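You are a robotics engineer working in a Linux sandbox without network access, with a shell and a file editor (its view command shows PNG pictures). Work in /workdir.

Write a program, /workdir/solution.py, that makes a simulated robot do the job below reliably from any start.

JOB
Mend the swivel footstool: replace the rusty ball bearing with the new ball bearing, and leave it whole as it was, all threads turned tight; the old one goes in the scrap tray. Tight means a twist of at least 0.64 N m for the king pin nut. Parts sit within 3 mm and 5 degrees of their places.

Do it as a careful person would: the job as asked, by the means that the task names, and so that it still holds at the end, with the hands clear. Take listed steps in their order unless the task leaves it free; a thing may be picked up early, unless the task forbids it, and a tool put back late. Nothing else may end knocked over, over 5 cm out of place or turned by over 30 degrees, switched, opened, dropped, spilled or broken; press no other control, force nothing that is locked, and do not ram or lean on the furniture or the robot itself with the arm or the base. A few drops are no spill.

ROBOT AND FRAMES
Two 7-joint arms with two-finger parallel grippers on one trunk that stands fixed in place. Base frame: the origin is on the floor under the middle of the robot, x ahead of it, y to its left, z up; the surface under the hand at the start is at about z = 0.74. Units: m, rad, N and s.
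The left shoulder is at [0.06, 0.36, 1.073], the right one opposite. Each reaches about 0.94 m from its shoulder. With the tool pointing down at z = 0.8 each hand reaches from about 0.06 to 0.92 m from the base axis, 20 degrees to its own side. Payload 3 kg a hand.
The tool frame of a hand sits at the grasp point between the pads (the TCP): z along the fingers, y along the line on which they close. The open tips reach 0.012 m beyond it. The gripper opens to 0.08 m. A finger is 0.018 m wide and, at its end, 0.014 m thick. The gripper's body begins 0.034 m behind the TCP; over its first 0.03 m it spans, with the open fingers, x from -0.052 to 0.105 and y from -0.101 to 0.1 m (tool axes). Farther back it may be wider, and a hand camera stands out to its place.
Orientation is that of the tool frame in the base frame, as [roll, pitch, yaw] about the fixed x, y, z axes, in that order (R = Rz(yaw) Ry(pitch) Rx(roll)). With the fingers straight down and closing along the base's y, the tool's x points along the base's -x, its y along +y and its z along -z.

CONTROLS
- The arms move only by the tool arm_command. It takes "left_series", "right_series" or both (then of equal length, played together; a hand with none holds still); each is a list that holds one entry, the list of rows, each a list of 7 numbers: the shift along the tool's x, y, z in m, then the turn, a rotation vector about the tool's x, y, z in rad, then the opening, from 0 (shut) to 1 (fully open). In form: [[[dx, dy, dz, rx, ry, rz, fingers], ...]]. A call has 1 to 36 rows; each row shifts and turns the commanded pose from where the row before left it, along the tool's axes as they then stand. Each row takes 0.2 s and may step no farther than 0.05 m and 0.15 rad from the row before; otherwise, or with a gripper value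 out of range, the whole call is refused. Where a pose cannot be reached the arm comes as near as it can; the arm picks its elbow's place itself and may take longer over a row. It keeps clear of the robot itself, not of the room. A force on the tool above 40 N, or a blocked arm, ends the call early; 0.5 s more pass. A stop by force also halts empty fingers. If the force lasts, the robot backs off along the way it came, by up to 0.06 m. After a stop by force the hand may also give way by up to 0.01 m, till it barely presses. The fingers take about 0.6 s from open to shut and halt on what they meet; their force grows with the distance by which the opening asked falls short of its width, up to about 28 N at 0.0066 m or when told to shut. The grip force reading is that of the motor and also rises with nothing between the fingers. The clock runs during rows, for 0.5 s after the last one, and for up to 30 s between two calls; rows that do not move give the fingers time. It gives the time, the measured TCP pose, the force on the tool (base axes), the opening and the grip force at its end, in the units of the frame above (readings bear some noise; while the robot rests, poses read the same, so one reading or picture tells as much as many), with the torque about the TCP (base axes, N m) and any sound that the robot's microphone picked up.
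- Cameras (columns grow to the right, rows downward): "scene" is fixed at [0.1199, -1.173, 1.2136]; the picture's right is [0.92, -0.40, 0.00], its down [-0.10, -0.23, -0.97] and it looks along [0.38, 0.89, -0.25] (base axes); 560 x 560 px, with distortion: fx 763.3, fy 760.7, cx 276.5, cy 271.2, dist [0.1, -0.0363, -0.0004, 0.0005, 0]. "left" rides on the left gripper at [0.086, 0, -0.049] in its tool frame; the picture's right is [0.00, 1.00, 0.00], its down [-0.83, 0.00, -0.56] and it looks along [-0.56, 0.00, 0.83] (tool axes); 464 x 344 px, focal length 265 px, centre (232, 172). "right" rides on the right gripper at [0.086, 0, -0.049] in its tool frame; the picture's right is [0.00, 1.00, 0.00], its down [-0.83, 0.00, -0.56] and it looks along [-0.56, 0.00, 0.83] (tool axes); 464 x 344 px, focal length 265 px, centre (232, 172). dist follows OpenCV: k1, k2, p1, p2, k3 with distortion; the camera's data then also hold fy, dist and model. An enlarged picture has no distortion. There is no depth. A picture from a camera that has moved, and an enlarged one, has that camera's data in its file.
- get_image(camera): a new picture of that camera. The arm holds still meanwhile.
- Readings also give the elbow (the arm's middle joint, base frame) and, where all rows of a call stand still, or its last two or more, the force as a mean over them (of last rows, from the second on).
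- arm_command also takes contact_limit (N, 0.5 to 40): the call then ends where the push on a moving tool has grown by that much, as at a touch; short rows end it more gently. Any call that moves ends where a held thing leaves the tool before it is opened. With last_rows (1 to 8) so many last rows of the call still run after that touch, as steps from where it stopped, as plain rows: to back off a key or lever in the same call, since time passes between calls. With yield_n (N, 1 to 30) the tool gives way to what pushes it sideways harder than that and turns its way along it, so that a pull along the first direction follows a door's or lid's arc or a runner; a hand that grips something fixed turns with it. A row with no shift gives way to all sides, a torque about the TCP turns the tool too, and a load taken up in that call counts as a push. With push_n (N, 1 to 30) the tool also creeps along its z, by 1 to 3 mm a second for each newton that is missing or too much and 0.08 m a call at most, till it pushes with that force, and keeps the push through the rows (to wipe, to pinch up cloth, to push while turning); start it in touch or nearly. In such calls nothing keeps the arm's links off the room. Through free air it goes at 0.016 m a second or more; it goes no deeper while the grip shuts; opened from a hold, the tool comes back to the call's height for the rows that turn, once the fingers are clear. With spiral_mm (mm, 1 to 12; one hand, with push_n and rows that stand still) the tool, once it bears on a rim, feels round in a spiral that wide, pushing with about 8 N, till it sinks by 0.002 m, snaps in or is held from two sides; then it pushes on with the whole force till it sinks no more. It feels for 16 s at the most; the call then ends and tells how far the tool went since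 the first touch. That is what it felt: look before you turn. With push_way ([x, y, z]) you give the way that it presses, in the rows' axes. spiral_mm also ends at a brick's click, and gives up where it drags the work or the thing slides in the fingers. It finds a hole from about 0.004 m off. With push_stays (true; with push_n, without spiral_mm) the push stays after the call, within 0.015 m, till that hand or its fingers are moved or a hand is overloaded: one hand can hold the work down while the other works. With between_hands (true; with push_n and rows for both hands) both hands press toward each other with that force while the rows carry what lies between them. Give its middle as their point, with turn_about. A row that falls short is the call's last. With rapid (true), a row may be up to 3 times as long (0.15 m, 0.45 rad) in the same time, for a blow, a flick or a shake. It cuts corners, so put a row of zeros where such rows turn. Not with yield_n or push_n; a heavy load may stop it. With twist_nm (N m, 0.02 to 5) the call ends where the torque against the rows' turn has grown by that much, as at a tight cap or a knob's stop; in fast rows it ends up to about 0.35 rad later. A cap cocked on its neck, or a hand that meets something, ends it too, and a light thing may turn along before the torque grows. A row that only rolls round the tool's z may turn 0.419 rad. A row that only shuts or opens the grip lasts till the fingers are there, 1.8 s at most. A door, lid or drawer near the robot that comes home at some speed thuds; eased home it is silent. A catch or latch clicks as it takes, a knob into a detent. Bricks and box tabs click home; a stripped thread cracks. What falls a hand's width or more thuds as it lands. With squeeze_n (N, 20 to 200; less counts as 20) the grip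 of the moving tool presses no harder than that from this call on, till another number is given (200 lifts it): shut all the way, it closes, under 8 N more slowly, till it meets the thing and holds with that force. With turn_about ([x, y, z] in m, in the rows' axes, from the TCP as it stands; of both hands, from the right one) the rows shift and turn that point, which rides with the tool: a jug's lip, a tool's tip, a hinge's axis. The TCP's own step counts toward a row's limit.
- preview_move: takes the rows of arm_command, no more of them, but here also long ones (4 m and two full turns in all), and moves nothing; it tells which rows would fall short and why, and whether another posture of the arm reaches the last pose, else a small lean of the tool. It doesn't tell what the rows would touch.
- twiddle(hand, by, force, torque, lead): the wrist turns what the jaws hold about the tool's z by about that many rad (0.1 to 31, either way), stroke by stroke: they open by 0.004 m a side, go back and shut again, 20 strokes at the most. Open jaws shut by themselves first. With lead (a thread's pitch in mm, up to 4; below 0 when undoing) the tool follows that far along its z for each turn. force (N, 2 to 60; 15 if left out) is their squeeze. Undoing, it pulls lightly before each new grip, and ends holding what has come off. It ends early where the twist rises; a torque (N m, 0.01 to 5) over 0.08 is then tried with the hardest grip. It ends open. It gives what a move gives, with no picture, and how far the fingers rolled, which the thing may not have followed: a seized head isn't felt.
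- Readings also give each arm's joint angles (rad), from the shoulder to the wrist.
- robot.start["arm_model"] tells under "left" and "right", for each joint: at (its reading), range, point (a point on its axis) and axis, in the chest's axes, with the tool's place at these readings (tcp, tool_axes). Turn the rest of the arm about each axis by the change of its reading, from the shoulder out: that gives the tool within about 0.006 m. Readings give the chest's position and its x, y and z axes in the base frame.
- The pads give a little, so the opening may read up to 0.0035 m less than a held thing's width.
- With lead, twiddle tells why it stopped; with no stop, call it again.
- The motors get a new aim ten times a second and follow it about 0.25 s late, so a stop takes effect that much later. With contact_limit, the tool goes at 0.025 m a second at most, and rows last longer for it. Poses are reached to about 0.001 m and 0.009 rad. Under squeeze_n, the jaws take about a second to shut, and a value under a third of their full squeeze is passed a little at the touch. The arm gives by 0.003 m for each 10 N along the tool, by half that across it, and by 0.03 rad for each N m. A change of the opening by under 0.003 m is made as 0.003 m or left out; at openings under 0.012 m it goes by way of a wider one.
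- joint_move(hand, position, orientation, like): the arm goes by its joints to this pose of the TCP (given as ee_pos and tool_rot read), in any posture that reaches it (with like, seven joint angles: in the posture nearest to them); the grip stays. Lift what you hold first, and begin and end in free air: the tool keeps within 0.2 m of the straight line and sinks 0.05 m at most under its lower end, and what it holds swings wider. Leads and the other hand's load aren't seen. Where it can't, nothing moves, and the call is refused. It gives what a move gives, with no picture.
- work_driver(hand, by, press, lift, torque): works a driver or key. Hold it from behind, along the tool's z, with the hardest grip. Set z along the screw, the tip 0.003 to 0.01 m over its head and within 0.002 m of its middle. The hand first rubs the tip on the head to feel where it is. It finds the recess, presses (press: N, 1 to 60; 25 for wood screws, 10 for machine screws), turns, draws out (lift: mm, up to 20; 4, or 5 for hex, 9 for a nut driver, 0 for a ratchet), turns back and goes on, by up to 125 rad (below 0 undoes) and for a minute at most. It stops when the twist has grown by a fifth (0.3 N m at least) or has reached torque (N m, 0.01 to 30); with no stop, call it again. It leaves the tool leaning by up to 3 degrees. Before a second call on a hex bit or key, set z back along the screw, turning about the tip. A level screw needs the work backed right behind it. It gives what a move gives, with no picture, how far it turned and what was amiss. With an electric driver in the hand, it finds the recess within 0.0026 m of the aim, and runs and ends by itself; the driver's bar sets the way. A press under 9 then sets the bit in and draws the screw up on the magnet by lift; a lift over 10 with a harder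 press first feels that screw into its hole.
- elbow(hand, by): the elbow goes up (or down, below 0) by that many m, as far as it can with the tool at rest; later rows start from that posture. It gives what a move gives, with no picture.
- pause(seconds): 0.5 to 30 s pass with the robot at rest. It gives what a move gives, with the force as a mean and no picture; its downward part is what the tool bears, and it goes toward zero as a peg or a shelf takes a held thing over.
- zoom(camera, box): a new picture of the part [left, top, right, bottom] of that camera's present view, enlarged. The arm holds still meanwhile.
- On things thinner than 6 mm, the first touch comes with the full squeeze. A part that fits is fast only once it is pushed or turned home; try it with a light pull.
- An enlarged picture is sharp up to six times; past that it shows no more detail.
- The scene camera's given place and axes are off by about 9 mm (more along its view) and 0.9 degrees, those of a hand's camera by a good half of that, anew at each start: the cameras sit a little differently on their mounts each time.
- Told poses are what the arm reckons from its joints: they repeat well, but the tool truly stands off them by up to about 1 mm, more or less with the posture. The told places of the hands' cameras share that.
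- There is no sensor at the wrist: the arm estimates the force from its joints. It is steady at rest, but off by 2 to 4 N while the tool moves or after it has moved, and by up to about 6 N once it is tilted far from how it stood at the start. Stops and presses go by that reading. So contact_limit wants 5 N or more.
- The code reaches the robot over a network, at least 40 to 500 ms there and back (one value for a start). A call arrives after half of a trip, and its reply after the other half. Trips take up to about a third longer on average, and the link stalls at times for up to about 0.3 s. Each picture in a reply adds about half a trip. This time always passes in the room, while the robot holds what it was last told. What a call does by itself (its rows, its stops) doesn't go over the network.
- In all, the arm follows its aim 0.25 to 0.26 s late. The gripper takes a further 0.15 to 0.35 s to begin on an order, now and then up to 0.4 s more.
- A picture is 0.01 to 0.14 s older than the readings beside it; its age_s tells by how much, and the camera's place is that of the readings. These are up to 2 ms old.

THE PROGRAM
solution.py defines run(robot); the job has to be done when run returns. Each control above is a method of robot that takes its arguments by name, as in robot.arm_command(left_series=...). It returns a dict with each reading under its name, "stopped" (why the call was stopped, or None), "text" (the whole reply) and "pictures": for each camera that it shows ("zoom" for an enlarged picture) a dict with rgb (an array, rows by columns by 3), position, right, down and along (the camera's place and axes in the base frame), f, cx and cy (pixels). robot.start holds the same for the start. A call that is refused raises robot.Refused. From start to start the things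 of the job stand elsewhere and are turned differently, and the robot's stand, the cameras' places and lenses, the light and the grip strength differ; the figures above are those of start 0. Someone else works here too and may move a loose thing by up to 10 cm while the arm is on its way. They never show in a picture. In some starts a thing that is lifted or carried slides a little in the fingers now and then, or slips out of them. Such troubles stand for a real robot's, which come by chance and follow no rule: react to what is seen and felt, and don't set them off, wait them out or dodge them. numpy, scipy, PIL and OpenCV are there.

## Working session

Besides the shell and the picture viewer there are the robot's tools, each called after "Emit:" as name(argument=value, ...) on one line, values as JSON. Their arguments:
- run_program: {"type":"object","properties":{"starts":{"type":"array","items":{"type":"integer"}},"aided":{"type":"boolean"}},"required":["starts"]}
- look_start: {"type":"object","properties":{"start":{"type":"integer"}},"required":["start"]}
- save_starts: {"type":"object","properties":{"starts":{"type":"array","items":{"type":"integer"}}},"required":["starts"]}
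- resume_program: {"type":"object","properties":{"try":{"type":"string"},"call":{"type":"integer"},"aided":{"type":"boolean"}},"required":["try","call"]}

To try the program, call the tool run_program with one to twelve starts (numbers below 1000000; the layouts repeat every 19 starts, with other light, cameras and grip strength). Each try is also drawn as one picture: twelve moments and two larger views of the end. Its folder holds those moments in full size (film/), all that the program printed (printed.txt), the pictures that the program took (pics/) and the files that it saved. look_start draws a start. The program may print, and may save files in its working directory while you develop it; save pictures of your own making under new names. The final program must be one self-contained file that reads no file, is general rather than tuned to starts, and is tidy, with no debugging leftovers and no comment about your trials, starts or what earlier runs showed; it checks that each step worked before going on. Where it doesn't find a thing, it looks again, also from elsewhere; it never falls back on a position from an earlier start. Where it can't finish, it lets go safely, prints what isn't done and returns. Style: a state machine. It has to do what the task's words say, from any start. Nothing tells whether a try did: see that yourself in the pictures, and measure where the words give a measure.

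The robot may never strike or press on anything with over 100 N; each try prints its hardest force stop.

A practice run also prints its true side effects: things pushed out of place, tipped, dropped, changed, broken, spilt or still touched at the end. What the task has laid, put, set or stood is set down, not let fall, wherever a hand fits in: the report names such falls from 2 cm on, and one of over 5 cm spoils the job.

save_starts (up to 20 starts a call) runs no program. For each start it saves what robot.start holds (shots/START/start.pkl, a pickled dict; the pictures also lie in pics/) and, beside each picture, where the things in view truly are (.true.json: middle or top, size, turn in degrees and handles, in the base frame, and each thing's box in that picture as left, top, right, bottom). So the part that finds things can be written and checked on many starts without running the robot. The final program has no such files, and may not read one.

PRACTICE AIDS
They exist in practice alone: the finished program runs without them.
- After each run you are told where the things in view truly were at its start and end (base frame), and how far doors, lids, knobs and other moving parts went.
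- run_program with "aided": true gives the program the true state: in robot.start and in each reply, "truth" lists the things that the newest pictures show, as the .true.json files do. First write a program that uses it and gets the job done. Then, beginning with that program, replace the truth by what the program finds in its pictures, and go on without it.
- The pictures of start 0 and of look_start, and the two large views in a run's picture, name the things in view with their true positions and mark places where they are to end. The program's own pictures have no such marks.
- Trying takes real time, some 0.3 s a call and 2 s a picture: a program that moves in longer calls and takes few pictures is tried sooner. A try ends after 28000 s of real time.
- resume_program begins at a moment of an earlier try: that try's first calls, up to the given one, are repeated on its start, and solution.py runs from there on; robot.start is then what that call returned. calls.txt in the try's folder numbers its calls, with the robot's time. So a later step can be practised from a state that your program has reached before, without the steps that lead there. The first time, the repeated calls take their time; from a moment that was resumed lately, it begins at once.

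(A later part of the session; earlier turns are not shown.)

```bash
cd /workdir && cat src/p0_head.py src/p1_shapes.py
```

```text
"""Mend the swivel footstool: swap its rusty ball bearing for the new one.

The left hand does the work on the stool. The right hand steadies the stool
against the spanner and carries what lies out of the left hand's reach. Things
are found by matching their outlines in the pictures of the hand cameras.

Poses are 4x4 matrices. A thing's frame lies in the middle of its top face. A
hand's frame lies at its TCP, z toward the wrist and x away from its camera.
"""
import math
from collections import Counter, namedtuple
from contextlib import suppress
from itertools import product, takewhile
from math import pi, radians

import cv2
import numpy as np
from scipy.ndimage import gaussian_filter1d
from scipy.spatial import KDTree
from scipy.spatial.transform import Rotation


# ---------------------------------------------------------------- poses

def pose(x=0.0, y=0.0, z=0.0, yaw=0.0, pitch=0.0):
    cos, sin, cos_pitch, sin_pitch = math.cos(yaw), math.sin(yaw), math.cos(pitch), math.sin(pitch)
    return np.array([[cos * cos_pitch, -sin, cos * sin_pitch, x], [sin * cos_pitch, cos, sin * sin_pitch, y],
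                     [-sin_pitch, 0.0, cos_pitch, z], [0.0, 0.0, 0.0, 1.0]])


def from_twist(twist):
    """The pose of a shift followed by a rotation vector."""
    matrix = np.eye(4)
    matrix[:3, :3] = Rotation.from_rotvec(twist[3:]).as_matrix()
    matrix[:3, 3] = twist[:3]
    return matrix


def rolled(angle):
    return from_twist([0, 0, 0, angle, 0, 0])


def to_twist(matrix):
    return np.r_[matrix[:3, 3], Rotation.from_matrix(matrix[:3, :3]).as_rotvec()]


def inverse(matrix):
    return np.linalg.inv(matrix)


def transform(matrix, points):
    return np.asarray(points, float) @ matrix[:3, :3].T + matrix[:3, 3]


def raised(matrix, height):
    return pose(z=height) @ matrix


def yaw_of(matrix):
    return math.atan2(matrix[1, 0] - matrix[0, 1], matrix[0, 0] + matrix[1, 1])


def tilt_of(matrix):
    return math.acos(np.clip(matrix[2, 2], -1.0, 1.0))


def level(matrix):
    return pose(*matrix[:3, 3], yaw_of(matrix))


def wrap(angle, period=2 * pi):
    return (angle + period / 2) % period - period / 2


def distance(a, b):
    """The horizontal distance between two poses."""
    return float(np.linalg.norm(a[:2, 3] - b[:2, 3]))


def angle_between(a, b):
    return math.acos(np.clip(((a[:3, :3] * b[:3, :3]).sum() - 1) / 2, -1.0, 1.0))


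def bearing_to(origin, point):
    return math.atan2(point[1] - origin[1], point[0] - origin[0])


# ---------------------------------------------------------------- shapes

Outline = namedtuple("Outline", "points tangents walls slack")
FINGER_SECTIONS = ([(-0.001, -0.013), (0.015, -0.013), (0.017, 0.012), (-0.001, 0.012)],
                   [(-0.001, 0.012), (0.017, 0.008), (0.045, 0.035), (0.0, 0.035)])


def line(start, end, count, z=0.0):
    start, end = np.array([*start, z]), np.array([*end, z])
    points = start + np.linspace(0.08, 0.92, count)[:, None] * (end - start)
    return points, np.tile((end - start) / np.linalg.norm(end - start), (count, 1)), np.zeros((count, 3))


def arc(radius, count, centre=(0, 0), degrees=(0, 360), z=0.0):
    angles = np.radians(np.interp(np.arange(count) + 0.5, [0, count], degrees))
    cos, sin, zero = np.cos(angles), np.sin(angles), np.zeros(count)
    points = np.stack([centre[0] + radius * cos, centre[1] + radius * sin, zero + z], 1)
    return points, np.stack([-sin, cos, zero], 1), np.zeros((count, 3))


def lower_edge(curve, depth):
    """The foot of the wall under a curve that runs anticlockwise round a thing."""
    points, tangents, _ = curve
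    return points - [0, 0, depth], tangents, np.cross(tangents, [0, 0, 1])


def moved(curves, matrix):
    turn = matrix[:3, :3].T
    return [(transform(matrix, points), tangents @ turn, walls @ turn) for points, tangents, walls in curves]


def repeated(curves, times):
    return [curve for k in range(times) for curve in moved(curves, pose(yaw=2 * pi * k / times))]


def outline(curves, slack=0.3):
    """Joins curves drawn in millimetres; slack is how far the true edges may stray from them."""
    points, tangents, walls = (np.vstack(column) for column in zip(*curves))
    return Outline(points / 1000, tangents, walls, slack / 1000)


def slot(y):
    return [line((-33, y - 14), (27.7, y - 14), 14), line((-33, y + 14), (27.7, y + 14), 14),
            line((-40, y - 7), (-40, y + 7), 5),
            arc(7, 3, (-33, y + 7), (90, 180)), arc(7, 3, (-33, y - 7), (180, 270)),
            arc(12.3, 5, (27.7, y + 1.7), (0, 90)), arc(12.3, 5, (27.7, y - 1.7), (270, 360))]


SLOTS = outline(slot(29) + slot(-29))
SEAT = outline(slot(29) + slot(-29) + [arc(115, 110, z=-2)], slack=2.0)
NUT_FLAT = line((8.63, -5), (8.63, 5), 8)
NUT = outline(repeated([NUT_FLAT, lower_edge(NUT_FLAT, 8.15)], 6) + [arc(5.33, 24)], slack=0.2)
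PIN = outline([arc(4, 28), lower_edge(arc(5, 28), 2.2), lower_edge(arc(5, 28), 8)], slack=0.2)
FEET = outline(repeated([line((70, -13), (140, -13), 10), line((140, -13), (140, 13), 4),
                         line((140, 13), (70, 13), 10)], 4), slack=1.5)
JAW_TURN = radians(16)
JAW_CURVES = moved([line((-5, 8.9), (13.7, 8.9), 14), line((-5, -8.9), (13.7, -8.9), 14),
                    line((-9.3, 1.5), (-5, 8.9), 5), line((-9.3, -1.5), (-5, -8.9), 5),
                    arc(19.3, 42, (-1.85, 0), (50, 310))], pose(yaw=JAW_TURN))
JAW = outline(JAW_CURVES + moved([arc(19.3, 20, (-1.85, 0), (115, 215))], pose(yaw=JAW_TURN)), slack=0.4)
SHANK = [line((x0, side * w0 - 2.3), (x1, side * w1 - 2.3), count, z=-2) for side in (-1, 1)
         for x0, w0, x1, w1, count in ((-165, 7.6, -100, 8.2, 16), (-100, 8.2, -40, 9, 14), (-40, 9, -22, 11.2, 5))]
SPANNER = outline(JAW_CURVES + SHANK + [arc(14, 22, (-185, -2.3), z=4), arc(9.8, 16, (-185, -2.3), z=4)], slack=1.0)
TRAY_SIDES = [line((-60, -50), (60, -50), 16), line((60, -50), (60, 50), 14)]
TRAY = outline(repeated(TRAY_SIDES + [lower_edge(side, 25) for side in TRAY_SIDES]
                        + [line((-57, -47), (57, -47), 16), line((57, -47), (57, 47), 14)], 2), slack=1.0)


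def disc(radius, bore, thickness):
    rim = arc(radius, 56)
    return outline([rim, lower_edge(rim, thickness), arc(bore, 28)])


BEARING = disc(25, 6.5, 7.5)
RING = disc(28, 6.5, 9)
CROSS_EDGES = [line((12, -12), (90, -12), 16), line((90, -12), (90, 12), 5), line((90, 12), (12, 12), 16)]
CROSS = outline(repeated(CROSS_EDGES + [lower_edge(edge, 8) for edge in CROSS_EDGES] + [arc(4.5, 12, (75, 0))], 4)
                + [arc(6.6, 16)], slack=0.4)

MIRROR = np.diag([1.0, -1.0, 1.0, 1.0])
THICKEST_RIM = 0.017

# The base's feet, gussets, column and cup, as points under the top of the king pin.
BASE_BODY = outline(repeated([line((15, y), (145, y), 22, -114) for y in (-13, 0, 13)]
                             + [line((15, 0), (15 + reach, 0), 5, -55 - 1.2 * reach) for reach in range(5, 50, 8)], 4)
                    + [arc(17, 12, z=z) for z in range(-140, -40, 15)] + [arc(31, 28, z=z) for z in (-48, -36)]).points
SEAT_BODY = outline([arc(radius, radius // 2) for radius in range(20, 110, 15)]).points


def carried(shape, matrix):
    """An outline as it lies in another frame."""
    return Outline(*moved([shape[:3]], matrix)[0], shape.slack)


def surroundings(shape, place, margin):
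    """Points that frame an outline, with a margin all round."""
    points = transform(place, shape.points)
    return np.vstack([points + [dx, dy, 0] for dx in (-margin, margin) for dy in (-margin, margin)])


class Thing:
    """A thing of the job: its shape, how it is held, and where it is thought to be.

    height:    of its top face over the table it lies on
    cell:      the grid on which its outline is matched from close by
    period:    the turn after which it looks the same, 0 if it is round
    footprint: discs (x, radius) that cover it and the open fingers round it
    grips:     poses of the hand in its frame; width is what the fingers then span
    standoff:  how far over a grip the hand must be to see all of it
    seated:    the height of its top face over the king pin's top, on the stool
    tumbles:   how it may lie after a fall: its tilt, and which of its sides is down, in degrees
    """

    def __init__(self, name, shape, height, cell, period, footprint, grips=(), width=0.0, standoff=0.06,
                 seated=None, detail=None, tumbles=()):
        self.name, self.shape, self.height, self.cell, self.period = name, shape, height, cell, period
        self.footprint, self.grips, self.width, self.standoff = footprint, grips, width, standoff
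        self.seated, self.detail, self.tumbles = seated, detail or shape, list(tumbles)
        self.least_width = width - 0.008
        self.place = self.last_seen = self.home = None
        self.on_stool = False
        self.failed_grips = []

    def lose(self, last_seen):
        self.place, self.last_seen = None, last_seen

    def points(self):
        return transform(self.place, self.shape.points)

    def makeshift_grips(self):
        """Grips that serve to bring it out of a tight spot."""
        return [grip @ pose(pitch=radians(lean)) for lean in (0, -10, -18, 15, 30) for grip in self.grips]

    def turn_step(self, cell):
        """A turn that is small enough for matching on this grid."""
        points, tangents = self.shape.points - self.shape.points.mean(0), self.shape.tangents
        return 1.6 * cell / max(np.abs((points * tangents).sum(1)).max(), 5 * cell)

    def turns(self, cell, span=None):
        """The turns to try in matching, over the span or all round."""
        if not self.period:
            return [0.0]
        step = self.turn_step(cell)
        if span is None:
            return list(np.arange(0, self.period, step))
        count = math.ceil(span / step)
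        return list(np.arange(-count, count + 1) * step)

    def lowest(self, place):
        """The height of its lowest point in this pose: on its rim, or on the pegs farther in."""
        underside = [self.shape.points * [share, share, 0] - [0, 0, depth]
                     for share, depth in ((1.0, min(self.height, THICKEST_RIM)), (0.65, self.height))]
        return transform(place, underside)[..., 2].min()

    def all_round(self, places, cell):
        """These poses, set down on a surface at height 0 and swung all round its origin."""
        return [pose(z=-self.lowest(place), yaw=yaw) @ place
                for place in places for yaw in np.arange(0, 2 * pi, self.turn_step(cell))]

    def flat_rests(self, cell):
        """Its poses when it lies flat on a surface at height 0."""
        return [pose(z=self.height, yaw=turn) for turn in self.turns(cell)]

    def tipped_rests(self, cell):
        """Its poses when it leans or stands on edge on a surface at height 0."""
        return self.all_round([pose(pitch=tilt) @ pose(yaw=side) for tilt, side in np.radians(self.tumbles)], cell)

    def propped_rests(self, cell):
        """Its poses when it is propped up steeply against something that stands at the origin."""
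        return []

    def alike(self, place):
        """The poses in which the thing lies just as it does in this one."""
        step = {0: pi / 12, pi / 3: pi / 3}.get(self.period, 2 * pi)
        return [place @ pose(yaw=k * step) for k in range(round(2 * pi / step))]


class Spanner(Thing):
    """The spanner, whose jaw points to the other side when it has fallen on its back."""

    MIDDLE = -0.085

    def __init__(self):
        super().__init__("spanner", SPANNER, 0.0064, 0.0015, 2 * pi,
                         [(0, 0.035), (-0.08, 0.045), (-0.13, 0.035), (-0.18, 0.03)],
                         grips=[pose(-0.082, -0.0023, 0.007, pi)], width=0.018, standoff=0.12, detail=JAW,
                         tumbles=[*product((10, 22), (0, 180)), *product((30, 55), (90, 270))])
        self.jaw_turn, self.least_width = JAW_TURN, 0.002

    def propped_rests(self, cell):
        return self.all_round([pose(0.085, pitch=radians(tilt)) @ rolled(radians(roll)) @ pose(yaw=end) @ pose(0.092)
                               for tilt in (35, 47) for end in (0, pi) for roll in (0, -40, 40, -85, 85)], cell)

    def turn_over(self):
        self.shape, self.detail = carried(self.shape, MIRROR), carried(self.detail, MIRROR)
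        self.grips, self.jaw_turn = [MIRROR @ self.grips[0] @ MIRROR], -self.jaw_turn

    def makeshift_grips(self):
        return []

    def width_at(self, along):
        """What the fingers span when they close across it this far from the jaw."""
        return np.ptp(self.shape.points[np.abs(self.shape.points[:, 0] - along) < 0.011, 1])

    def hold_at(self, along):
        self.grips = [pose(np.clip(along, -0.09, -0.072), *self.grips[0][1:3, 3], pi)]

    def balance(self, droop):
        """Moves the grip along the shank, toward the end that has sunk."""
        self.hold_at(self.grips[0][0, 3] - math.copysign(0.005, droop))

    def stand_on_edge(self, x, y, z, yaw):
        """Notes that it stands on edge, with its middle at this point."""
        self.place = pose(x, y, z, yaw) @ rolled(pi / 2) @ pose(-self.MIDDLE)
```

```bash
cd /workdir && cat /tmp/lg.sh; ls runs | grep 050; grep -a -h -E "UNWIND|found no way|Refused" runs/050_start*/log.txt | cut -c1-260 | head -60
```

```text
#!/bin/bash
# lg.sh run from to : condensed log
grep -a -v "^ *[0-9.]* p[0-9]* \(tint\|other way\|candidates\|SOUND\|sight left cross\|strokes\|weave\|press \|eased\)" /workdir/runs/$1/log.txt | awk -v a=${2:-0} -v b=${3:-99999} '$1>=a && $1<=b' | cut -c1-190
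050_start101
050_start102
050_start103
050_start108
050_start114
050_start127
050_start89
050_start92
050_start93
050_start95
050_start96
050_start98
 275.7 p51 UNWIND left (497.1 414.1 938.2|129.5° t1.8) [ 1.76  0.3  -1.85  2.54  0.41  0.75  1.85]
 279.9 p51 UNWINDING left (580.2 359.8 1100.7|0.0° t0.1) [ 2.16  0.18 -2.21  2.11  0.16  1.14 -0.12]
 279.9 p51 SETBACK it found no way there; nothing moved Traceback (most recent call last):
Refused: it found no way there; nothing moved
 279.9 p51 UNWIND left (580.2 359.8 1100.7|0.0° t0.1) [ 2.16  0.18 -2.21  2.11  0.16  1.14 -0.12]
 281.0 p51 UNWINDING left (580.0 360.2 1100.0|0.1° t0.1) [ 2.16  0.18 -2.2   2.11  0.16  1.14 -0.12]
 520.8 p58 UNWIND left (583.7 172.2 934.0|120.5° t0.4) [ 1.41  0.45 -1.1   2.15  0.55  0.86  2.07]
 524.8 p58 UNWINDING left (579.7 360.6 1101.0|0.4° t0.1) [ 1.38 -0.41 -1.25  2.1  -0.41  1.21  0.32]
 815.1 p88 UNWIND left (582.4 172.8 940.9|145.6° t0.3) [-0.84  0.56  1.25  2.15 -0.69  0.93 -2.93]
 821.3 p88 UNWINDING left (578.6 358.7 1101.1|0.3° t0.1) [-1.36 -0.39  1.24  2.1   0.4   1.2  -0.29]
 287.7 p51 UNWIND left (525.3 326.4 944.1|117.6° t2.1) [ 1.87  0.17 -1.78  2.47  0.2   0.74  1.98]
 291.6 p51 UNWINDING left (580.1 360.5 1099.8|0.0° t0.1) [ 2.21  0.17 -2.25  2.12  0.15  1.14 -0.11]
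 436.8 p69 UNWIND left (613.8 288.6 937.2|30.2° t1.7) [ 1.06  0.34 -0.94  2.18  0.37  0.77  0.41]
 439.1 p69 UNWINDING left (580.1 359.1 1100.7|0.2° t0.4) [ 1.1  -0.22 -1.04  2.11 -0.21  1.15  0.17]
 657.5 p77 UNWIND left (586.8 231.8 938.1|124.0° t0.1) [ 1.35  0.38 -1.13  2.21  0.47  0.82  2.07]
 661.5 p77 UNWINDING left (580.2 361.3 1100.2|0.2° t0.4) [ 1.37 -0.38 -1.25  2.09 -0.38  1.2   0.29]
 737.6 p79 UNWIND left (586.7 232.7 933.8|124.7° t0.1) [ 1.34  0.39 -1.12  2.21  0.49  0.82  2.07]
 741.7 p79 UNWINDING left (579.5 360.3 1100.6|0.3° t0.1) [ 1.38 -0.4  -1.25  2.1  -0.4   1.2   0.31]
 905.7 p97 UNWIND left (440.5 479.8 1059.9|0.0° t0.1) [ 0.49 -0.6  -0.74  2.53 -0.44  1.12  0.05]
 907.7 p97 UNWINDING left (580.1 359.5 1100.7|0.0° t0.1) [ 0.77 -0.14 -0.74  2.11 -0.1   1.14  0.08]
1184.8 p115 UNWIND left (585.7 232.1 938.7|136.7° t0.3) [-0.61  0.24  0.86  2.23 -0.28  0.77 -3.46]
1191.2 p115 UNWINDING left (580.3 359.8 1100.4|0.2° t0.2) [-0.72 -0.14  0.69  2.12  0.1   1.13 -0.07]
1433.2 p137 UNWIND left (440.0 480.5 1059.8|0.2° t0.2) [ 0.37 -0.55 -0.63  2.54 -0.35  1.08 -0.01]
1435.0 p137 UNWINDING left (579.8 359.3 1099.4|0.1° t0.2) [ 0.57 -0.12 -0.55  2.12 -0.07  1.13  0.06]
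 268.2 p51 UNWIND left (515.8 349.7 952.9|119.7° t1.6) [ 1.94  0.26 -1.9   2.5   0.32  0.76  1.89]
 272.2 p51 UNWINDING left (580.4 360.0 1100.3|-0.2° t0.1) [ 2.22  0.16 -2.26  2.11  0.14  1.14 -0.11]
1250.0 p133 UNWIND left (554.8 294.8 938.3|171.7° t0.4) [-0.76  0.09  0.89  2.38 -0.09  0.71 -3.09]
1255.5 p133 UNWINDING left (579.9 359.8 1099.7|0.3° t0.1) [-0.93 -0.17  0.89  2.11  0.14  1.14 -0.1 ]
 598.2 p60 UNWIND left (459.6 319.5 935.1|84.5° t0.1) [ 1.06 -0.36 -1.02  2.68 -0.47  0.72  1.92]
 601.5 p60 UNWINDING left (578.9 360.7 1100.2|-0.3° t0.1) [ 1.48 -0.55 -1.29  2.09 -0.56  1.27  0.41]
 911.2 p88 UNWIND left (581.6 160.6 942.1|144.1° t0.4) [-0.72  0.44  1.12  2.15 -0.53  0.86 -3.04]
 917.6 p88 UNWINDING left (579.8 360.3 1099.5|0.1° t0.1) [-1.01 -0.18  0.96  2.11  0.17  1.14 -0.13]
1170.0 p101 UNWIND right (418.5 -1.8 967.2|45.1° t0.0) [-0.1   0.03  0.89  2.33 -0.04  0.79  0.02]
1172.9 p101 UNWINDING right (579.2 -360.6 1099.8|-0.0° t0.3) [-0.44 -0.12  0.42  2.12  0.06  1.13 -0.04]
 313.4 p52 UNWIND left (518.8 347.9 936.9|119.0° t2.2) [ 1.85  0.17 -1.8   2.5   0.21  0.71  1.96]
 317.7 p52 UNWINDING left (580.0 360.6 1100.6|-0.2° t0.1) [ 2.22  0.17 -2.26  2.11  0.14  1.14 -0.11]
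 317.7 p52 SETBACK it found no way there; nothing moved Traceback (most recent call last):
Refused: it found no way there; nothing moved
 317.7 p53 UNWIND left (580.0 360.6 1100.6|-0.2° t0.1) [ 2.22  0.17 -2.26  2.11  0.14  1.14 -0.11]
 319.8 p53 UNWINDING left (580.1 359.4 1100.0|0.3° t0.1) [ 2.21  0.17 -2.25  2.11  0.14  1.14 -0.1 ]
 319.8 p53 SETBACK it found no way there; nothing moved Traceback (most recent call last):
Refused: it found no way there; nothing moved
 319.8 p54 UNWIND left (580.1 359.4 1100.0|0.3° t0.1) [ 2.21  0.17 -2.25  2.11  0.14  1.14 -0.1 ]
 321.7 p54 UNWINDING left (579.7 360.0 1100.4|-0.0° t0.3) [ 2.21  0.17 -2.26  2.12  0.15  1.13 -0.11]
 321.7 p54 SETBACK it found no way there; nothing moved Traceback (most recent call last):
Refused: it found no way there; nothing moved
 321.7 p55 UNWIND left (579.7 360.0 1100.4|-0.0° t0.3) [ 2.21  0.17 -2.26  2.12  0.15  1.13 -0.11]
 323.6 p55 UNWINDING left (579.7 360.2 1099.3|-0.0° t0.2) [ 2.21  0.16 -2.25  2.11  0.14  1.14 -0.11]
 323.6 p55 SETBACK it found no way there; nothing moved Traceback (most recent call last):
Refused: it found no way there; nothing moved
 323.6 p56 UNWIND left (579.7 360.2 1099.3|-0.0° t0.2) [ 2.21  0.16 -2.25  2.11  0.14  1.14 -0.11]
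 325.6 p56 UNWINDING left (579.8 360.2 1099.9|0.0° t0.3) [ 2.21  0.17 -2.25  2.12  0.15  1.13 -0.11]
 325.6 p56 SETBACK it found no way there; nothing moved Traceback (most recent call last):
Refused: it found no way there; nothing moved
```

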